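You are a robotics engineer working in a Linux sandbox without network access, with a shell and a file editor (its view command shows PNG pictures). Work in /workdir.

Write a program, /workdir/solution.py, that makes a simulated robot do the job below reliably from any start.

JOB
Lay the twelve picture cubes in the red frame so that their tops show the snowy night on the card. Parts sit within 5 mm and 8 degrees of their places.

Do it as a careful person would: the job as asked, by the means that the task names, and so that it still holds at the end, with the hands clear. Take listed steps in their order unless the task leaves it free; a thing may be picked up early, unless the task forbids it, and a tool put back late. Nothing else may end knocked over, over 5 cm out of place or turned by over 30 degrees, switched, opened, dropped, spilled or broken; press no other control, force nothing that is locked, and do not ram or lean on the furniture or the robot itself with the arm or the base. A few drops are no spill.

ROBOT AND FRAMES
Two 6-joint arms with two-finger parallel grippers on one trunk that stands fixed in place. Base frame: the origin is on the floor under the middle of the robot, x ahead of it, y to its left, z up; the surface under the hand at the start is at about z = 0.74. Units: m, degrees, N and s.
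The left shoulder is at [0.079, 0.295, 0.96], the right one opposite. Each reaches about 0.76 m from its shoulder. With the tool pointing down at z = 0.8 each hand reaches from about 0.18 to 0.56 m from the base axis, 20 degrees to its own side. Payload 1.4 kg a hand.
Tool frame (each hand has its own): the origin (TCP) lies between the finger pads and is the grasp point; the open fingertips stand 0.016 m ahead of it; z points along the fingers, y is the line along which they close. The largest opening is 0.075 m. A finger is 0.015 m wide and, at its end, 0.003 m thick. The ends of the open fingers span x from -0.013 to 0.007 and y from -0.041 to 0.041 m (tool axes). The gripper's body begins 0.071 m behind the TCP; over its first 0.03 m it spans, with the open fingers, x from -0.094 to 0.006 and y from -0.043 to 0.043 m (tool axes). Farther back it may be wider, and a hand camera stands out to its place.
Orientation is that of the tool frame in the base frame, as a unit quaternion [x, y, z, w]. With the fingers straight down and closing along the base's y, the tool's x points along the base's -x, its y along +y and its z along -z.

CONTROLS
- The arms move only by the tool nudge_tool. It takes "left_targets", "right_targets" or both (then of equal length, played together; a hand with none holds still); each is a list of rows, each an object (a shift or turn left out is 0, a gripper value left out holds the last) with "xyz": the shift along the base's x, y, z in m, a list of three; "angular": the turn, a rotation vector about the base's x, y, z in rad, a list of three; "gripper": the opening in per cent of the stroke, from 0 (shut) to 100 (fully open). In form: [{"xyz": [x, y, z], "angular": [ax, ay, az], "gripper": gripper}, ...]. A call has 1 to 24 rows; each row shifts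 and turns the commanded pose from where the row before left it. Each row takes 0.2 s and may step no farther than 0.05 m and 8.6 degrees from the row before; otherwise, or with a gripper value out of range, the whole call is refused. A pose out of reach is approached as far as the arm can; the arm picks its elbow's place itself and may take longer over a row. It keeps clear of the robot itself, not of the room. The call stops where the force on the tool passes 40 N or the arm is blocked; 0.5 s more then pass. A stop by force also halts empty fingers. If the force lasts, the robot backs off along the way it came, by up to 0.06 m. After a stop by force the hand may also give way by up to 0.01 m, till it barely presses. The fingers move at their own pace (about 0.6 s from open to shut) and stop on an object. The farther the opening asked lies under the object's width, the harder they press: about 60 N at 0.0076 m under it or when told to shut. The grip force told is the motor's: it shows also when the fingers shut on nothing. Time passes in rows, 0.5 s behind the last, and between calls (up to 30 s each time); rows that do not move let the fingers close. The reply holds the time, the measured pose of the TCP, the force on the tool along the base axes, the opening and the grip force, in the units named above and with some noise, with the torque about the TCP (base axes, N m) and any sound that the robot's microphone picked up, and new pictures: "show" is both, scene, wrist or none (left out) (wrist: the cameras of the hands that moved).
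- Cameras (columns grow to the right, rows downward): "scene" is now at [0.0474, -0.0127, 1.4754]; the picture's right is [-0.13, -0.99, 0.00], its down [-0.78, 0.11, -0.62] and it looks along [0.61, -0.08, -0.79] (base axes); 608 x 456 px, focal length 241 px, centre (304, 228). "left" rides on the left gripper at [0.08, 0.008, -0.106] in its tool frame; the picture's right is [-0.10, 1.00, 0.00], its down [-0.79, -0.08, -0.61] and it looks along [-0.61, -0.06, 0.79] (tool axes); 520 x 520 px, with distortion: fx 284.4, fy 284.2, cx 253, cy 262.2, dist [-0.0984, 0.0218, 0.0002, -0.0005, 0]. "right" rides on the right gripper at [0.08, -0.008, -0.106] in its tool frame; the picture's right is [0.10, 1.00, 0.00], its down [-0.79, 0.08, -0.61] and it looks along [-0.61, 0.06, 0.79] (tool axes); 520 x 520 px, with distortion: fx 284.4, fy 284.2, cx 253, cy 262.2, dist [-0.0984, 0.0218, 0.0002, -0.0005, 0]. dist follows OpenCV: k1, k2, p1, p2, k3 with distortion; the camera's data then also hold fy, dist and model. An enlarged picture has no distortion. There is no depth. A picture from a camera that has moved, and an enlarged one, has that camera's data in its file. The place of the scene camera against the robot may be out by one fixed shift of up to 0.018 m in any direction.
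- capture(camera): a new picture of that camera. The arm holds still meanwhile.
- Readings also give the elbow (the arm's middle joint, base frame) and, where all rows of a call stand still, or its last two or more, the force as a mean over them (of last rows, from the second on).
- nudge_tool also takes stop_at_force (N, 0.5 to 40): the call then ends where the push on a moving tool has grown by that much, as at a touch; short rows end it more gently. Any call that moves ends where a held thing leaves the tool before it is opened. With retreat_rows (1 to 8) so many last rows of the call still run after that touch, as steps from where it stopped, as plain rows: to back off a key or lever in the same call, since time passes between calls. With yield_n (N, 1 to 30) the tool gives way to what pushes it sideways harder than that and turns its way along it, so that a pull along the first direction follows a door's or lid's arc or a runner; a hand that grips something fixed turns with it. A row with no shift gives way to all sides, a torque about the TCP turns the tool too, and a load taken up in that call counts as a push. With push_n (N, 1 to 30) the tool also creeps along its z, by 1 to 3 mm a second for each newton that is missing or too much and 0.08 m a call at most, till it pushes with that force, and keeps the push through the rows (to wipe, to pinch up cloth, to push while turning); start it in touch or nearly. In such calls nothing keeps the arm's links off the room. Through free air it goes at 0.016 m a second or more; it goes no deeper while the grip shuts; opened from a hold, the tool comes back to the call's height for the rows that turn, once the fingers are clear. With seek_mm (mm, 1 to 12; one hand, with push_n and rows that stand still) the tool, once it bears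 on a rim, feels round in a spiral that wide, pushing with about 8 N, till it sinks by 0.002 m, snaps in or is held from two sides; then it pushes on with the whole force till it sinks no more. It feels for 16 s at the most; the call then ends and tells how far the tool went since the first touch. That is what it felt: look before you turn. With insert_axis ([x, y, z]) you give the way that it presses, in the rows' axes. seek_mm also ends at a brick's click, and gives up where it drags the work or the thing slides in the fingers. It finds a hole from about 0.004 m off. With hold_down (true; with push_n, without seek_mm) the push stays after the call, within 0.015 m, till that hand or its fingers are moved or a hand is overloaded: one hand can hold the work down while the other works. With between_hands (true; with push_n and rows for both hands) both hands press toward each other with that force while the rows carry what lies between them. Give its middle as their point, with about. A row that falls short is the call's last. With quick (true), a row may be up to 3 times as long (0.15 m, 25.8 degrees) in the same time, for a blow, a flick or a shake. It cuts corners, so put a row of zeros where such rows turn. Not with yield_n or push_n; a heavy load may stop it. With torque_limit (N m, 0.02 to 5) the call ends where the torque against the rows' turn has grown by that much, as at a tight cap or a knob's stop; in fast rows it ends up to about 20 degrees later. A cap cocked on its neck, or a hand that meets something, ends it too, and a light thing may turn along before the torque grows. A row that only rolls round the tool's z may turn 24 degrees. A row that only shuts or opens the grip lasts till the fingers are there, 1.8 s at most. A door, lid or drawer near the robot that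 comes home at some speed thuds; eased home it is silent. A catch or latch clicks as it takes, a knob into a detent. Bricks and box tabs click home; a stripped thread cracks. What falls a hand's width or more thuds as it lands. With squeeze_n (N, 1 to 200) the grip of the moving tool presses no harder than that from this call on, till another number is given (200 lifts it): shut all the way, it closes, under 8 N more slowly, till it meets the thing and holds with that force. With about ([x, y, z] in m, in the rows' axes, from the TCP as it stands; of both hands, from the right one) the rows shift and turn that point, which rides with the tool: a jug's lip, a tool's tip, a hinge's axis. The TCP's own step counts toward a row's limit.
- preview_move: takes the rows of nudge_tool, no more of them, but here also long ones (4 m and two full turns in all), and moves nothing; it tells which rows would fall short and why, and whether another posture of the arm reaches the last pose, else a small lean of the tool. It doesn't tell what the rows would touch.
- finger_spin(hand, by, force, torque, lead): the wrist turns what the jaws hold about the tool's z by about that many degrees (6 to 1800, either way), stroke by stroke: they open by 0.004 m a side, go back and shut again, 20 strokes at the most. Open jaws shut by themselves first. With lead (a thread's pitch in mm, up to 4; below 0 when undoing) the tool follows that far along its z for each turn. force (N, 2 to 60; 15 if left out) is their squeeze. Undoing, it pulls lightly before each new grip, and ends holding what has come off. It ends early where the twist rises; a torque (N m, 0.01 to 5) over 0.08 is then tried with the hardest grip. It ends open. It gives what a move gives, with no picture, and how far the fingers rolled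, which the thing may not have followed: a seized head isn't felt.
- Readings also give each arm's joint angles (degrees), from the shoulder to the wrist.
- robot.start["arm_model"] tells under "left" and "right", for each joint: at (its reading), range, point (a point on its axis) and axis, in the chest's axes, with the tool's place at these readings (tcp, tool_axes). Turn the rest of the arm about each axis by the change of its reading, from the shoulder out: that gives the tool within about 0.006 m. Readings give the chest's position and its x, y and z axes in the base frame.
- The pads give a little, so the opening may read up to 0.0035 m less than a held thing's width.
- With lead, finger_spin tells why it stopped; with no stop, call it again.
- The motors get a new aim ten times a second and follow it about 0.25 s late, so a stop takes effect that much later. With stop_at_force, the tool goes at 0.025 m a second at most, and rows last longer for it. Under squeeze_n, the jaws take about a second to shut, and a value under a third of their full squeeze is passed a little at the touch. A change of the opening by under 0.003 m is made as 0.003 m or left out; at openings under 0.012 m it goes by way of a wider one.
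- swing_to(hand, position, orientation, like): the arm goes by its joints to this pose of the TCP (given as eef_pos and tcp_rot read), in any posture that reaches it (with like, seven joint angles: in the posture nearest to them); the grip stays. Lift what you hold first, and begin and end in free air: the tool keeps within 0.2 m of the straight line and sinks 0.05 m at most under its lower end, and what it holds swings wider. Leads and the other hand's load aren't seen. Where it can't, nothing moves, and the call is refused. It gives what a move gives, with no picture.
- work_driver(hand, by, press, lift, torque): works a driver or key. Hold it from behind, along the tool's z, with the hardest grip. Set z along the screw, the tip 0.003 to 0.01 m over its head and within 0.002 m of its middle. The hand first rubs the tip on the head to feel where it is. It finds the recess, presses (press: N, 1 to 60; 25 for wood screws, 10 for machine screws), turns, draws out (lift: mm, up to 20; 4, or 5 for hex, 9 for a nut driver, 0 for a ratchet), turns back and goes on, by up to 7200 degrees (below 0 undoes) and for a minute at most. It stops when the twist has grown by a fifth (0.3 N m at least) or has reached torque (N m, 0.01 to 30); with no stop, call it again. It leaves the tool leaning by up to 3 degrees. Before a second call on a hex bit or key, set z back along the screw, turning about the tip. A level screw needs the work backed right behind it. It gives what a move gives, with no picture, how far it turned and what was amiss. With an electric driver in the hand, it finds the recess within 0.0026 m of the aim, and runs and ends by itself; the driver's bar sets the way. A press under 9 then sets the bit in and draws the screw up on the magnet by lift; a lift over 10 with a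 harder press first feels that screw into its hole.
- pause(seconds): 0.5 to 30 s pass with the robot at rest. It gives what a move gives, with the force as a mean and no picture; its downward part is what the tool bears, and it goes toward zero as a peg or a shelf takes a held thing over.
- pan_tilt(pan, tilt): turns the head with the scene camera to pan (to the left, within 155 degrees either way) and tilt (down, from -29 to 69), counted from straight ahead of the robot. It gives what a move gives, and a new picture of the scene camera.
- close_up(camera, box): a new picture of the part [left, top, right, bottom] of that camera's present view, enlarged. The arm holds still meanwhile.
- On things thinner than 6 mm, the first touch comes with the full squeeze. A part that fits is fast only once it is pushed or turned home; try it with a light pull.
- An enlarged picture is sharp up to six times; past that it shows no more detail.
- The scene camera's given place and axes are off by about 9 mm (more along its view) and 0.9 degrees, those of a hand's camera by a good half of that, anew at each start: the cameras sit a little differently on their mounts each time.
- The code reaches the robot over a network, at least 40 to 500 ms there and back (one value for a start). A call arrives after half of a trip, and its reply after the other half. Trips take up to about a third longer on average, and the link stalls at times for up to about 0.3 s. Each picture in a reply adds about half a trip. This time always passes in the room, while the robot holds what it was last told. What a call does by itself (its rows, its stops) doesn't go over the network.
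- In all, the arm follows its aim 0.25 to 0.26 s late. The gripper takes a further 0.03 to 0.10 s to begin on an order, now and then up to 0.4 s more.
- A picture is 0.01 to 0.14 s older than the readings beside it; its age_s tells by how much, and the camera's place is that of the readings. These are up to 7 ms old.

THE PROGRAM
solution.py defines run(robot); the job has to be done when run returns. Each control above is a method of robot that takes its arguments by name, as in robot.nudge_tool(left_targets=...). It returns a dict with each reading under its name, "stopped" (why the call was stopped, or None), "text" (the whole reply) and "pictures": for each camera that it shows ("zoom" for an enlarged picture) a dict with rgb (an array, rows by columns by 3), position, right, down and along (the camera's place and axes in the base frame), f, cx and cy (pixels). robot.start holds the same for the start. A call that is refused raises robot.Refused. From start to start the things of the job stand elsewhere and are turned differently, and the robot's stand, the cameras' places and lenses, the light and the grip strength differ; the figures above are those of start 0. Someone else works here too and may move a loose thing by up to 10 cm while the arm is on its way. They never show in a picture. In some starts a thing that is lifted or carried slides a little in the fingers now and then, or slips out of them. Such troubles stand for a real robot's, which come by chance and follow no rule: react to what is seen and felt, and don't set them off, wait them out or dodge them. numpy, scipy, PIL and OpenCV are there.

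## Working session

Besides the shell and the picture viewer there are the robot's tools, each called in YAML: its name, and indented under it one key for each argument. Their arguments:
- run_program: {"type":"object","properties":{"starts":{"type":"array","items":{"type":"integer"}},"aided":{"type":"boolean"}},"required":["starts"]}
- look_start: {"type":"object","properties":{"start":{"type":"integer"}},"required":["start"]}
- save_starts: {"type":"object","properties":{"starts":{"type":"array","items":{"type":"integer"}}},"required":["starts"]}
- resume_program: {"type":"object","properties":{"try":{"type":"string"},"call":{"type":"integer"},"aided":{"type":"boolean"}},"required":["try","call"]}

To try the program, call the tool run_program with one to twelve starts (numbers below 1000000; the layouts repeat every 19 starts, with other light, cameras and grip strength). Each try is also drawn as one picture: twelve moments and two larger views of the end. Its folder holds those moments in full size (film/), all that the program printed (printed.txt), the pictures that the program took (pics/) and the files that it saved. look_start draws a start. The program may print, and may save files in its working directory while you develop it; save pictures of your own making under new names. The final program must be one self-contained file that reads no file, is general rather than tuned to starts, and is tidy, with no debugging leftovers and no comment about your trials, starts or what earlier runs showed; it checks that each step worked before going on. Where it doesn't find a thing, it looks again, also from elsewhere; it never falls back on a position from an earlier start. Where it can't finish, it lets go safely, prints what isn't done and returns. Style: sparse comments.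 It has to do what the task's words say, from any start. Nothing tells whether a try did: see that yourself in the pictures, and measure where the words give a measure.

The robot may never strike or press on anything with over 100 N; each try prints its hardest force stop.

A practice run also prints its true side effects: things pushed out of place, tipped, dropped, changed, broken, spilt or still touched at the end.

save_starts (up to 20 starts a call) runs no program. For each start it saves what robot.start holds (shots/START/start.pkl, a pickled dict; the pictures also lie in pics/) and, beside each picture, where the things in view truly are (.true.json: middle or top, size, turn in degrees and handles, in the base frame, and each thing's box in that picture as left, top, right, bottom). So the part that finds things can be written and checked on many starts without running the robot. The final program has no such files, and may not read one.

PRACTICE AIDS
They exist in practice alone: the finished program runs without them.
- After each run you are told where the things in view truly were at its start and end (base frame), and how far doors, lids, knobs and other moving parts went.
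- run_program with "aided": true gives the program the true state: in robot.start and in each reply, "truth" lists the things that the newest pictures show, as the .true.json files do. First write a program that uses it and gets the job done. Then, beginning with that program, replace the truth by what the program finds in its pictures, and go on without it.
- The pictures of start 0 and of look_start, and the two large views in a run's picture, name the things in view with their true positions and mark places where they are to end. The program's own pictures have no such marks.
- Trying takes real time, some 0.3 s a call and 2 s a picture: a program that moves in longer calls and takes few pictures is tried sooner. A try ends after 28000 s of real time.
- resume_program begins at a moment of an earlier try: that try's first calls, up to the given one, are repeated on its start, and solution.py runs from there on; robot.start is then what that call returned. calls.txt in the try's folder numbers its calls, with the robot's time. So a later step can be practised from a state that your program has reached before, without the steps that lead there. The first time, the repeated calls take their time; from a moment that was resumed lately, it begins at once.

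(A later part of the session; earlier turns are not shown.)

```bash
cd /workdir && wc -l src/*.py solution.py && cat src/e_task.py
```

```text
   162 src/a_geom.py
   555 src/b_vision.py
   183 src/c_arm.py
   226 src/d_plan.py
    35 src/e1.py
    47 src/e2.py
   563 src/e_task.py
    86 src/kin0.py
    20 src/x1.py
    25 src/x2.py
    34 src/z_dev.py
  1723 solution.py
  3659 total


# ---------------------------------------------------------------- the job

LOOKS = 4


class Job:
    def __init__(self, robot):
        self.robot = robot
        self.arms = [Arm(robot, "left"), Arm(robot, "right")]
        self.table = self.tiles = self.colour = self.corner = self.head = None
        self.scene_fix = np.eye(4)

    # ------------------------------------------------------------ getting about

    def travel(self, arm, goal, opening=None):
        for other in self.arms:
            if other is not arm:
                self.park(other)
        width = arm.opening if opening is None else opening
        arm.follow(self.table.route(arm, goal, width, arm.cube), True, opening)

    def park(self, arm):
        if np.abs(arm.q - PARK).max() > 8 * DEG:
            if self.table is None:
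                arm.follow(in_rows(arm, np.linspace(arm.q, PARK, 60)))
            else:
                arm.follow(self.table.route(arm, PARK, arm.opening))

    # ------------------------------------------------------------ looking over the table

    def photograph(self):
        """A sharp picture of the whole table from the head."""
        for arm in self.arms:
            self.park(arm)
        uv = self.head.project(np.array([(x, y, z) for x, z in ((0.16, TABLE), (0.87, 1.0)) for y in (-0.64, 0.64)]))
        low, high = np.maximum(uv.min(0), 0), np.minimum(uv.max(0), self.head.size)
        size = self.head.size * self.head.f[0] / 1200
        starts = [np.linspace(a, b - s, math.ceil((b - a - 2) / (s - 2))) for a, b, s in zip(low, high, size)]
        view = View(stitch([self.robot.close_up(camera="scene", box=[*map(float, at), *map(float, at + size)])
                            ["pictures"]["zoom"] for at in grid(*starts)]))
        view.T = self.scene_fix @ view.T
        return view

    def first_look(self, pan, tilt):
        self.head, self.scene_fix = View(self.robot.pan_tilt(pan=pan, tilt=tilt)["pictures"]["scene"]), np.eye(4)
        for arm in self.arms:
            arm.bias, arm.mount, arm.balance = np.zeros(6), arm.given_mount, 1.0
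        view = self.photograph()
        quad = find_card(view)
        if quad is None:
            raise Trouble("the card was not found")
        score, F = search_frame(view, (0.47, 0), (0.3, 0.5), np.arange(0, 180, 4) * DEG)
        fit = fit_model(view, frame_edges, F, spread(20, (1, 1, 5)), (8, 5, 3, 2))
        if fit.support < 0.4:
            raise Trouble("the frame was not found")
        # The frame's known size shows how far the head's camera is out along its view.
        x, y, _ = on_plane(view, view.project(fit.T[:3, 3]), TABLE)[0]
        F = flat_poses([x, y, yaw_of(fit.T)], TABLE)
        self.scene_fix = F @ inv(fit.T)
        view.T = self.scene_fix @ view.T
        near, far = label_marks(view, F)
        if far > near:
            F = F @ pose(spin(2, math.pi))
        self.tiles, self.colour = Tiles(view, quad), table_colour(view, F[:3, 3])
        self.table = Table(F, card_pose(view, quad), on_plane(view, table_parts(view, self.colour)[0], TABLE)[:, :2])
        # Filling from the farthest corner leaves the tightest places nearest to the arms.
        self.corner = np.where((F[:3, 3] - (0.06, 0, TABLE)) @ F[:3, :2] > 0, 1, -1)
        self.table.cubes = self.loose_cubes(view, [])

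    def loose_cubes(self, view, known):
        """The cubes that lie flat on the table in this view, besides the known ones."""
        clutter = table_parts(view, self.colour)[1]
        paint(clutter, view, apply(self.table.frame, grid((-OUTER[0], OUTER[0]), (-OUTER[1], OUTER[1]), (0, RIM))), 0, 2)
        paint(clutter, view, apply(self.table.card @ pose(p=CARD_MIDDLE * (1, 1, 0)), box_corners(CARD_HALF * (1, 1, 0))), 0, 2)
        found = []
        for score, T in flat_candidates(view, clutter, TABLE + HALF):
            if score > 0.3 and not any(s.tile is not None and overlap(s.T, T) for s in found):
                found.append(read_cube(view, self.tiles, T, spread((5, 5, 3), (1, 1, 6))))
                found[-1].support *= score > 0.42
        cubes = []
        for s in sorted(found, key=lambda s: -s.merit):
            others = known + cubes
            if (s.tile is not None or s.support > 0.6) and len(others) < COLS * ROWS and not any(
                    overlap(c.T, s.T) or (s.tile is not None and c.tile == s.tile) for c in others):
                cubes.append(Cube(levelled(s.T, TABLE + HALF), s.tile))
        log('cubes', [(c.tile, c.T[:2, 3].round(3).tolist()) for c in cubes])  #dev
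        return cubes

    def survey(self):
        """Finds the frame and every cube afresh."""
        view = self.photograph()
        table = self.table
        fit = self.find_frame(view, table.frame, spread((8, 8, 1), (0.3, 0.3, 4)), 0.14)
        table.move_frame(flat_poses([*fit.T[:2, 3], yaw_of(fit.T)], TABLE))
        quad = find_card(view)
        if quad is not None:
            table.card = card_pose(view, quad)
        before, inside = table.cubes, []
        for tile in range(COLS * ROWS):
            others = [c.T for c in before if c.seated and c.tile != tile]
            guess = self.tiles.search(view, table.frame @ cell(tile), tile, 0.016, span(24, 4) * DEG)
            s = fit_cube(view, self.tiles, guess, tile, spread((4, 4, 0.5), (0.5, 0.5, 4)), others)
            if s.match > 0.7:
                log('  in', tile, round(s.match, 2), round(s.support, 2), offset(table.frame @ cell(tile), s.T))  #dev
                inside.append(Cube(levelled(s.T, TABLE + FLOOR + HALF), tile))
        table.cubes = inside + self.loose_cubes(view, inside)
        for _ in range(COLS + ROWS):
            for cube in self.due():
                cube.seated = cube in inside and near_cell(inv(table.frame) @ cube.T, cube.tile)
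        log('survey seated', [c.tile for c in table.cubes if c.seated], len(table.cubes))  #dev
        for cube in table.cubes:
            if cube.tile is None:
                for old in before:
                    if old.tile is None and norm(old.T[:3, 3] - cube.T[:3, 3]) < 0.01:
                        cube.T, cube.blank, cube.looks = named_like(cube.T, old.T), old.blank, old.looks
                self.note_faces(view, cube, cube.T)

    def note_faces(self, view, cube, T):
        faces = T @ pose(FACES)
        others = [c.T for c in self.table.cubes if c is not cube]
        cube.blank |= np.array([facing(view, X) > 0.4 and not hidden(view.eye, apply(X, CORNERS[1::2] * (0.7, 0.7, 1)), others).any()
                                for X in faces])
        if cube.blank.all():
            cube.blank[:] = False

    def find_frame(self, view, guess, prior, radius, cubes=(), reach=4 * MM):
        """Fits the frame, with the cubes in it, near the guess; failing that, within the radius."""
        seated = [c for c in self.table.cubes if c.seated]
        riders = [(inv(self.table.frame) @ c.T, self.tiles.model(c.tile, top_only=True), spread(1, 1.5)) for c in seated]
        px = max(reach * view.px_per_m(guess[:3, 3]), 4)
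        fit = fit_model(view, frame_edges, guess, prior, (px, 0.55 * px, 2.5, 2), cubes, riders=riders)
        if fit.support < 0.55 and radius:
            _, start = search_frame(view, guess[:2, 3], radius, yaw_of(guess) + span(40, 4) * DEG)
            other = fit_model(view, frame_edges, start, spread(12, 3), (1.6 * px, px, 0.55 * px, 2.5, 2), cubes, riders=riders)
            fit = max(fit, other, key=lambda f: f.support)
        log('frame', round(fit.support, 2), offset(guess, fit.T))  #dev
        if fit.support < 0.35:
            raise Trouble("the frame is not where it was")
        for cube, X in zip(seated, fit.riders):
            cube.T = self.table.frame @ X
        return fit

    # ------------------------------------------------------------ calibrating the arms on the frame

    def viewpoints(self, arm, count):
        for distances, pitches in (((0.22, 0.28), (-20, 0, 15, 28)), ((0.22, 0.28, 0.34), (0, 15, 28, 36)),
                                   ((0.28, 0.34, 0.42), (15, 28, 36, 42))):
            q = self.table.outlooks(arm, self.table.frame[:3, 3], distances, pitches)
            if len(q) >= 2 * count:
                break
        if len(q) < 3:
            raise Trouble(f"the {arm.name} hand can't get a view of the frame")
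        q = q[far_apart(q * (2, 1, 1, 1, 1, 0.6), count, norm(q - q.mean(0)).argmin())]
        return q[np.argsort(q[:, 5])]

    def calibrate(self):
        """Finds each arm's joint offsets and its camera's mount from views of the frame and of the fingers."""
        sights, tips = [], []
        first, mounts = self.table.frame, [arm.mount for arm in self.arms]

        def settle(x):
            for arm, mount, y in zip(self.arms, mounts, x[3:].reshape(2, 12)):
                arm.bias, arm.mount = y[:6], moved(mount, y[6:9], y[9:])
            return moved(first, (x[0], x[1], 0), x[2] * EZ)

        def misfit(x):
            F = settle(x)
            out = [x / np.r_[0.012, 0.012, DEG, np.tile(np.repeat((0.6 * DEG, 2.2 * DEG, 0.005, 0.5 * DEG), 3), 2)]]
            for arm, read, seen, weight in sights:
                out.append(weight @ offset(F, tool_pose(arm.side, read + arm.bias) @ arm.mount @ seen))
            for arm, view, P, uv in tips:
                view.T = arm.mount
                out.append((view.project(P) - uv).ravel() / 0.2)
            return np.concatenate(out)

        x, F = np.zeros(27), first
        for arm in self.arms:
            pictures = []
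            for q in self.viewpoints(arm, 6):
                self.travel(arm, q, STROKE)
                if not pictures:
                    arm.balance = self.colour / table_colour(arm.view(), first[:3, 3], 0.15)
                view = arm.view()
                pictures.append(arm.picture["rgb"])
                try:
                    fit = self.find_frame(view, F, spread(15, 3), 0.13, reach=8 * MM)
                except Trouble:
                    continue
                doubt = np.linalg.inv(fit.info + spread(50, 10)) + np.linalg.inv(spread(1.3, 0.35))
                sights.append((arm, arm.read, inv(view.T) @ fit.T, np.linalg.cholesky(np.linalg.inv(doubt)).T))
                x = least_squares(misfit, x, x_scale=0.01).x
                F = settle(x)
                if np.abs(misfit(x)[3:]).max() > 6:
                    raise Trouble("the views of the frame don't agree")
            if sum(sight[0] is arm for sight in sights) < 3:
                raise Trouble(f"the {arm.name} hand's camera does not find the frame")
            # The fingers alone are dark in every picture.
            view = View(dict(arm.picture, rgb=np.max(pictures, 0)), arm.mount)
            tips.append((arm, view, *fingertips(view, arm.opening)))
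            x = least_squares(misfit, x, x_scale=0.01).x
            F = settle(x)
        log('calib', x[:3], np.degrees(x[3:9]), x[9:15], np.degrees(x[15:21]), x[21:], '\n', misfit(x)[27:].round(1))  #dev
        shift = F @ inv(first)
        self.scene_fix = shift @ self.scene_fix
        self.table.frame, self.table.card = F, shift @ self.table.card
        self.table.outline = self.table.outline @ shift[:2, :2].T + shift[:2, 3]
        for cube in self.table.cubes:
            cube.T = shift @ cube.T

    def prepare(self):
        for pan, tilt in ((0, 54), (-10, 50), (10, 50), (0, 46), (0, 58)):
            try:
                self.first_look(pan, tilt)
                self.calibrate()
                frame = self.table.frame
                self.survey()
                if norm(offset(frame, self.table.frame)[:3]) < 5 * MM:
                    return
                raise Trouble("the frame was moved meanwhile")
            except Trouble as trouble:
                log('TROUBLE', trouble)  #dev
                reason = trouble
        raise reason

    # ------------------------------------------------------------ picking up

    def sight(self, arm, cube, guess, doubt):
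        """The cube's pose as the hand's camera shows it, within about `doubt` of the guess."""
        view = arm.view()
        near = [c.T for c in self.table.cubes if c is not cube and norm(c.T[:3, 3] - guess[:3, 3]) < 0.15]
        s = locate_cube(view, self.tiles, guess, cube.tile, spread((6, 6, 3), (1.2, 1.2, 6)), doubt, 16 * DEG, near)
        log('sight', cube.tile, round(s.support, 2), round(s.match, 2), round(facing(view, s.T), 2), offset(guess, s.T))  #dev
        if s.support < (0.3 if s.match > MATCH else 0.5):
            raise Trouble("a cube is not where it was")
        cube.T = levelled(s.T, cube.T[2, 3]) if lean(cube.T) < DEG else s.T
        return s.T

    def study(self, arm, cube, seen):
        """Looks for an unknown cube's tile on the faces that the hand's camera shows."""
        view = arm.view()
        s = read_cube(view, self.tiles, seen, spread((4, 4, 3), (1.2, 1.2, 4)))
        log('study', s.tile, round(s.match, 2), cube.blank)  #dev
        if s.tile is not None and all(c.tile != s.tile for c in self.table.cubes):
            cube.T, cube.tile = named_like(cube.T, s.T), s.tile
        else:
            self.note_faces(view, cube, seen)

    def look_round(self, cube):
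        """Looks at sides of an unknown cube that have not been seen, if a hand's camera can get at any."""
        faces, best = cube.T @ pose(FACES[~cube.blank]), (0, None, None)
        for arm in self.arms:
            q = self.table.outlooks(arm, cube.T[:3, 3], (0.2, 0.25), (-45, -30, -10, 10, 25, 35))
            eyes = (tool_pose(arm.side, q) @ arm.mount)[:, None, :3, 3]
            facings = (unit(eyes - apply(faces, HALF * EZ)) * faces[:, :3, 2]).sum(-1)
            worth = np.where(facings > 0.5, np.minimum(facings, 0.7), 0).sum(1) * (1 + 0.1 * arm.room(q))
            if worth.max(initial=0) > best[0]:
                best = worth.max(), arm, q[worth.argmax()]
        worth, arm, q = best
        cube.looks += 1 if worth else LOOKS
        log('LOOK', worth, cube.blank * 1.0)  #dev
        if worth:
            self.travel(arm, q)
            self.study(arm, cube, self.sight(arm, cube, cube.T, 0.022))

    def check_hold(self, arm):
        """Measures how the cube sits in the fingers."""
        if not arm.pinching:
            raise Trouble("the fingers have lost the cube")
        view, tile = arm.view(), arm.cube.tile
        view.T = arm.mount
        prior = spread((5, 1.5, 5), (1.5, 8, 1.5))
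        best = fit_cube(view, self.tiles, arm.held, tile, prior)
        if best.support < 0.7:
            x, z, turn = grid(span(0.02, 0.002), span(0.016, 0.002), span(44, 4) * DEG).T
            poses = pose(spin(1, turn) @ arm.held[:3, :3], arm.held[:3, 3] + np.c_[x, 0 * x, z])
            for _, T in peaks(poses, outline_scores(view, poses), 5, 0.005, 7 * DEG):
                best = max(best, fit_cube(view, self.tiles, T, tile, prior), key=lambda s: s.merit)
        log('hold', tile, round(best.support, 2), round(best.match, 2), arm.opening, best.T[:3, 3], offset(arm.held, best.T))  #dev
        if best.support > 0.4:
            arm.held = best.T
        return best.support > 0.4

    def pick(self, step, seen):
        arm, cube = step.arm, step.cube
        above = apply(cube.T, CORNERS)[:, 2].max() + 0.014 - apply(cube.T @ step.grasp, TIP)[2]
        arm.line(raised(seen @ step.grasp, above), look=True)
        for attempt in range(4):
            seen = self.sight(arm, cube, seen, 0.01)
            miss = offset(arm.T, seen @ step.grasp)
            log('miss', miss)  #dev
            if abs(miss[2]) < 1.3 * MM and norm(miss[:2]) < 3 * MM and norm(miss[3:]) < 3 * DEG or attempt == 3:
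                break
            arm.line(seen @ step.grasp, 0.012, look=True)
        if norm(miss[:3]) > 7 * MM:
            raise Trouble("the fingers don't get round the cube")
        arm.grip(EDGE - 0.008)
        if not arm.pinching:
            raise Trouble("the fingers did not close on the cube")
        arm.cube, arm.held = cube, squared(inv(arm.T) @ seen)
        arm.lift(HOVER)
        log('lifted')  #dev
        self.check_hold(arm)

    # ------------------------------------------------------------ putting down

    def let_go(self, arm, opening, height=HOVER):
        arm.grip(opening)
        arm.cube = arm.held = None
        arm.lift(height)

    def set_down(self, arm, tool):
        cube = arm.cube
        self.travel(arm, joints(arm.side, raised(tool, HOVER)))
        self.check_hold(arm)
        tool = raised(tool, TABLE - MM - apply(tool @ arm.held, CORNERS)[:, 2].min())
        # Until the cube is down, the spot counts as taken by something unseen.
        self.table.cubes.append(Cube(levelled(tool @ arm.held, TABLE + HALF), None))
        arm.line(raised(tool, 0.012), 0.012, exact=False)
        if arm.T[2, 3] - tool[2, 3] > 0.025:
            raise Trouble("something is under the cube")
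        arm.line(tool, 0.006, exact=False)
        cube.T = self.table.cubes.pop().T
        self.let_go(arm, EDGE + 0.018)
        seen = self.sight(arm, cube, cube.T, 0.02)
        if cube.tile is None:
            self.study(arm, cube, seen)

    def put_away(self, arm):
        """Sets the held cube on the handiest free spot."""
        spots = self.table.free_spots(arm.cube)
        spot, yaw = grid(range(len(spots)), YAWS).T
        tools = pose(spin(2, yaw) @ levelled(arm.T @ arm.held, 0)[:3, :3], spots[spot.astype(int)]) @ inv(arm.held)
        cost = self.table.effort(arm, tools, EDGE + 0.018, arm.cube) + norm(tools[:, :3, 3] - arm.T[:3, 3])
        if not np.isfinite(cost).any():
            raise Trouble("no free spot for the cube in the hand")
        self.set_down(arm, tools[cost.argmin()])

    # ------------------------------------------------------------ the order of work

    def due(self):
        """The loose cubes whose neighbours on the filled side are in."""
        done = {c.tile for c in self.table.cubes if c.seated}
        return [c for c in self.table.cubes if not c.seated and c.tile is not None
                and all(n is None or n in done for n in neighbours(c.tile, self.corner))]

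    def plan(self, cubes, aside=False):
        """The best step for one of these cubes; tighter and twisted grasps are tried if the plain ones are poor."""
        steps = []
        for how, good in (((0.06,), 4.6), ((0.05,), 4.6), ((STROKE, (0, -12, 12, -24, 24)), np.inf)):
            planner = Planner(self.table, self.arms, *how)
            if not aside:
                steps += filter(None, map(planner.direct, cubes))
            if all(s.cost > 1.9 for s in steps):
                steps += filter(None, (planner.by_stages(c, aside) for c in cubes))
            if any(s.cost < good for s in steps):
                return min(steps, key=lambda s: s.cost)
        return None

    def next_step(self):
        loose = [c for c in self.table.cubes if not c.seated]
        perched = [c for c in loose if c.T[2, 3] > TABLE + HALF + 2 * MM]
        if perched:
            return self.plan(perched, aside=True)
        wanted = self.due() + [c for c in loose if c.tile is None]
        crowding = [c for c in loose if any(0 < norm(c.T[:3, 3] - w.T[:3, 3]) < 0.09 for w in wanted)]
        return self.plan(self.due()) or self.plan(wanted) or self.plan(crowding, aside=True)

    def carry_out(self, step):
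        arm, cube = step.arm, step.cube
        log('STEP', cube.tile, arm.name, round(step.cost, 2), cube.T[:3, 3], round(math.degrees(math.acos(-(cube.T @ step.grasp)[2, 2]))), None if step.to is None else step.to[:3, 3])  #dev
        self.table.failed.append((arm, cube.T @ step.grasp))
        self.travel(arm, joints(arm.side, raised(cube.T @ step.grasp, HOVER)), step.opening)
        seen, tile = self.sight(arm, cube, cube.T, 0.022), cube.tile
        if tile is None:
            self.study(arm, cube, seen)
        tool = cube.T @ step.grasp
        if cube.tile == tile:
            if not np.isfinite(self.table.effort(arm, tool[None], step.opening, cube, 0.4)[0]):
                log('REPLAN')  #dev
                return
            self.pick(step, seen)
            if np.abs(apply(inv(arm.held), TIP)).max() > HALF - 3.5 * MM:
                log('SLID')  #dev
                self.put_away(arm)
            elif step.to is None:
                Placing(self, arm).carry_out()
            else:
                self.set_down(arm, step.to)
        self.table.failed.pop()

    def withdraw(self):
        """Gets the hands clear and empty."""
        for arm in self.arms:
            height = max(TABLE + 0.125 - arm.T[2, 3], 0.005)
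            if arm.cube is not None and arm.pinching:
                arm.lift(height)
                self.put_away(arm)
            elif arm.cube is not None or height > 0.005:
                self.let_go(arm, max(arm.opening, EDGE + 0.01), height)

    def work(self):
        self.prepare()
        troubles, fresh, step = 0, True, True
        for _ in range(70):
            try:
                if not step:
                    self.withdraw()
                    self.survey()
                    fresh = True
                for cube in self.table.cubes:
                    while cube.tile is None and cube.looks < LOOKS:
                        self.look_round(cube)
                step = self.next_step()
                if step:
                    fresh = False
                    self.carry_out(step)
                elif fresh:
                    break
            except Trouble as trouble:
                log('TROUBLE', trouble)  #dev
                troubles, step = troubles + 1, None
                if troubles > 9:
                    break
        print("seated", sum(c.seated for c in self.table.cubes), "of", len(self.table.cubes))


def near_cell(T, tile):
    """Whether a cube, given in the frame's axes, lies flat and so near its cell that its neighbours will square it."""
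    d = offset(cell(tile), T)
    return norm(d[:2]) < 0.014 and abs(d[2]) < 3.5 * MM and norm(d[3:5]) < 8 * DEG and abs(d[5]) < 18 * DEG


def overlap(A, B):
    return norm(A[:3, 3] - B[:3, 3]) < 0.034


def squared(held):
    """A cube's pose in the tool frame once the fingers have centred it and lie flat on it."""
    axis = max(AXES @ held[:3, :3].T, key=lambda a: a[1])
    return moved(held, -held[1, 3] * EY, np.cross(axis, EY))


def neighbours(tile, way):
    """The tiles next to this one along the frame's x and y, in the given directions; None for a wall."""
    row, col = divmod(tile, COLS)
    return [r * COLS + c if 0 <= r < ROWS and 0 <= c < COLS else None
            for r, c in ((row, col + way[0]), (row - way[1], col))]


class Placing:
    """Lowers a held cube beside its neighbours and nudges it up to them, by sight.

    Lateral positions count from where the cube lies when all are packed into the first corner, away from it.
    """

    def __init__(self, job, arm):
        self.job, self.arm, self.cube, self.table = job, arm, arm.cube, job.table
        self.away = -job.corner
        self.packed = moved(cell(self.cube.tile), np.r_[job.corner * PLAY / 2, 0])
        self.first, self.last = (np.array([n is None for n in neighbours(self.cube.tile, way)])
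                                 for way in (job.corner, self.away))
        self.F = self.table.frame
        self.error = self.lateral = self.bottom = None

    def tool(self, lateral, bottom):
        return self.F @ moved(self.packed, np.r_[self.away * lateral, bottom - FLOOR]) @ inv(self.arm.held)

    def observe(self, first=False):
        arm = self.arm
        if not self.job.check_hold(arm):
            raise Trouble("the cube can't be made out in the fingers")
        prior = spread(5, 1.5) if first else spread((3, 3, 1.5), 0.6)
        self.F = self.job.find_frame(arm.view(), self.F, prior, 0.13 * first, [arm.T @ arm.held], (7 if first else 4) * MM).T
        self.table.move_frame(flat_poses([*self.F[:2, 3], yaw_of(self.F)], TABLE))
        self.error = offset(self.packed, inv(self.F) @ arm.T @ arm.held)
        self.lateral, self.bottom = self.away * self.error[:2], self.error[2] + FLOOR
        log('  at', self.lateral * 1000, round(self.bottom * 1000, 1), np.degrees(self.error[3:]))  #dev

    def go(self, lateral, bottom):
        log('  go', lateral * np.ones(2) * 1000, round(bottom * 1000, 1))  #dev
        self.arm.line(self.tool(lateral, bottom), 0.008, look=True, touching=bottom < FLOOR + EDGE)
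        self.observe()

    def steer(self, lateral, bottom, under, over, tries=4):
        """Moves, and corrects until the cube is level, at the height and at most so far under or over the aim."""
        for attempt in range(tries):
            self.go(lateral, bottom)
            miss = self.lateral - lateral
            if ((miss > -under).all() and (miss < over).all() and abs(self.bottom - bottom) < 2 * MM
                    and np.abs(self.error[3:]).max() < (1.4 + 0.3 * attempt) * DEG):
                return

    def protrusion(self):
        """How far the cubes on the filled side stand out into this cell."""
        out = np.zeros(2)
        for other in self.table.cubes:
            if other.seated:
                P = (apply(inv(self.table.frame) @ other.T, CORNERS) - self.packed[:3, 3])[:, :2] * self.away
                for axis in (0, 1):
                    if P[:, axis].mean() < -HALF and abs(P[:, 1 - axis].mean() - HALF / 2) < EDGE:
                        out[axis] = max(out[axis], P[:, axis].max() + HALF)
        return out

    def release_height(self):
        """The lowest the cube's bottom can go with the fingers clear of the other cubes."""
        bottoms = FLOOR + np.arange(0.0015, 0.035, 0.0005)
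        tools = self.table.frame @ inv(self.F) @ np.array([self.tool(0, b) for b in bottoms])
        free = self.table.clearance(self.arm, joints(self.arm.side, tools), EDGE + 0.006, self.cube) > 1.4 * MM
        return bottoms[np.flatnonzero(~free).max(initial=0)]

    def pass_neighbours(self):
        top = FLOOR + EDGE
        for gap in (4.5 * MM, 7 * MM, 10 * MM):
            wide = self.protrusion() + gap
            if not self.first.all():
                self.steer(wide, top + 0.005, 1.5 * MM, 4 * MM)
            self.go(wide, RIM + 0.005)
            if self.bottom < top - 0.008:
                return
            self.go(self.lateral, top + 0.008)
        raise Trouble("the cube does not go down beside its neighbours")

    def pass_rim(self, bottom):
        for push in (0, 1.2 * MM, 2.4 * MM):
            lateral = np.where(self.last, 0.6 * MM - push, self.protrusion() + 3 * MM)
            if self.last.any() or push:
                self.steer(lateral, RIM + 0.004, np.where(self.last, 4, 2) * MM, np.where(self.last, 1.6 * MM + push, 4 * MM))
            self.go(lateral, bottom)
            if self.bottom < max(bottom + 2 * MM, RIM - CHAMFER):
                return
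            self.go(self.lateral, RIM + 0.004)
        raise Trouble("the cube does not go down into the frame")

    def carry_out(self):
        job, arm = self.job, self.arm
        job.travel(arm, joints(arm.side, self.tool(4.5 * MM, FLOOR + EDGE + 0.022)))
        self.observe(first=True)
        self.pass_neighbours()
        bottom = self.release_height()
        self.pass_rim(bottom)
        # A cube let go against the rim's chamfer would be kicked away by it.
        snug = np.where(self.first & (bottom > RIM - CHAMFER - MM), 0.8 * MM, -0.3 * MM)
        self.steer(snug, bottom, 3 * MM, 1.3 * MM, 3)
        job.let_go(arm, EDGE + 0.008, 0.05)
        self.verify()

    def verify(self):
        job, cube, view = self.job, self.cube, self.arm.view()
        self.F = job.find_frame(view, self.F, spread(3, 0.8), 0, [self.F @ self.packed]).T
        others = [self.F @ inv(self.table.frame) @ c.T for c in self.table.cubes if c.seated]
        self.table.move_frame(flat_poses([*self.F[:2, 3], yaw_of(self.F)], TABLE))
        s = locate_cube(view, job.tiles, self.F @ self.packed, cube.tile, spread((4, 4, 2), (2, 2, 4)), 0.012, 16 * DEG, others)
        log('PLACED', cube.tile, round(s.match, 2), round(s.support, 2), offset(self.packed, inv(self.F) @ s.T) * np.r_[self.away, 1, 1, 1, 1])  #dev
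        cube.T = self.table.frame @ inv(self.F) @ s.T
        if s.match < MATCH or not near_cell(inv(self.F) @ s.T, cube.tile):
            raise Trouble("the cube does not sit in its place")
        cube.T, cube.seated = levelled(cube.T, TABLE + FLOOR + HALF), True


def run(robot):
    Job(robot).work()
```

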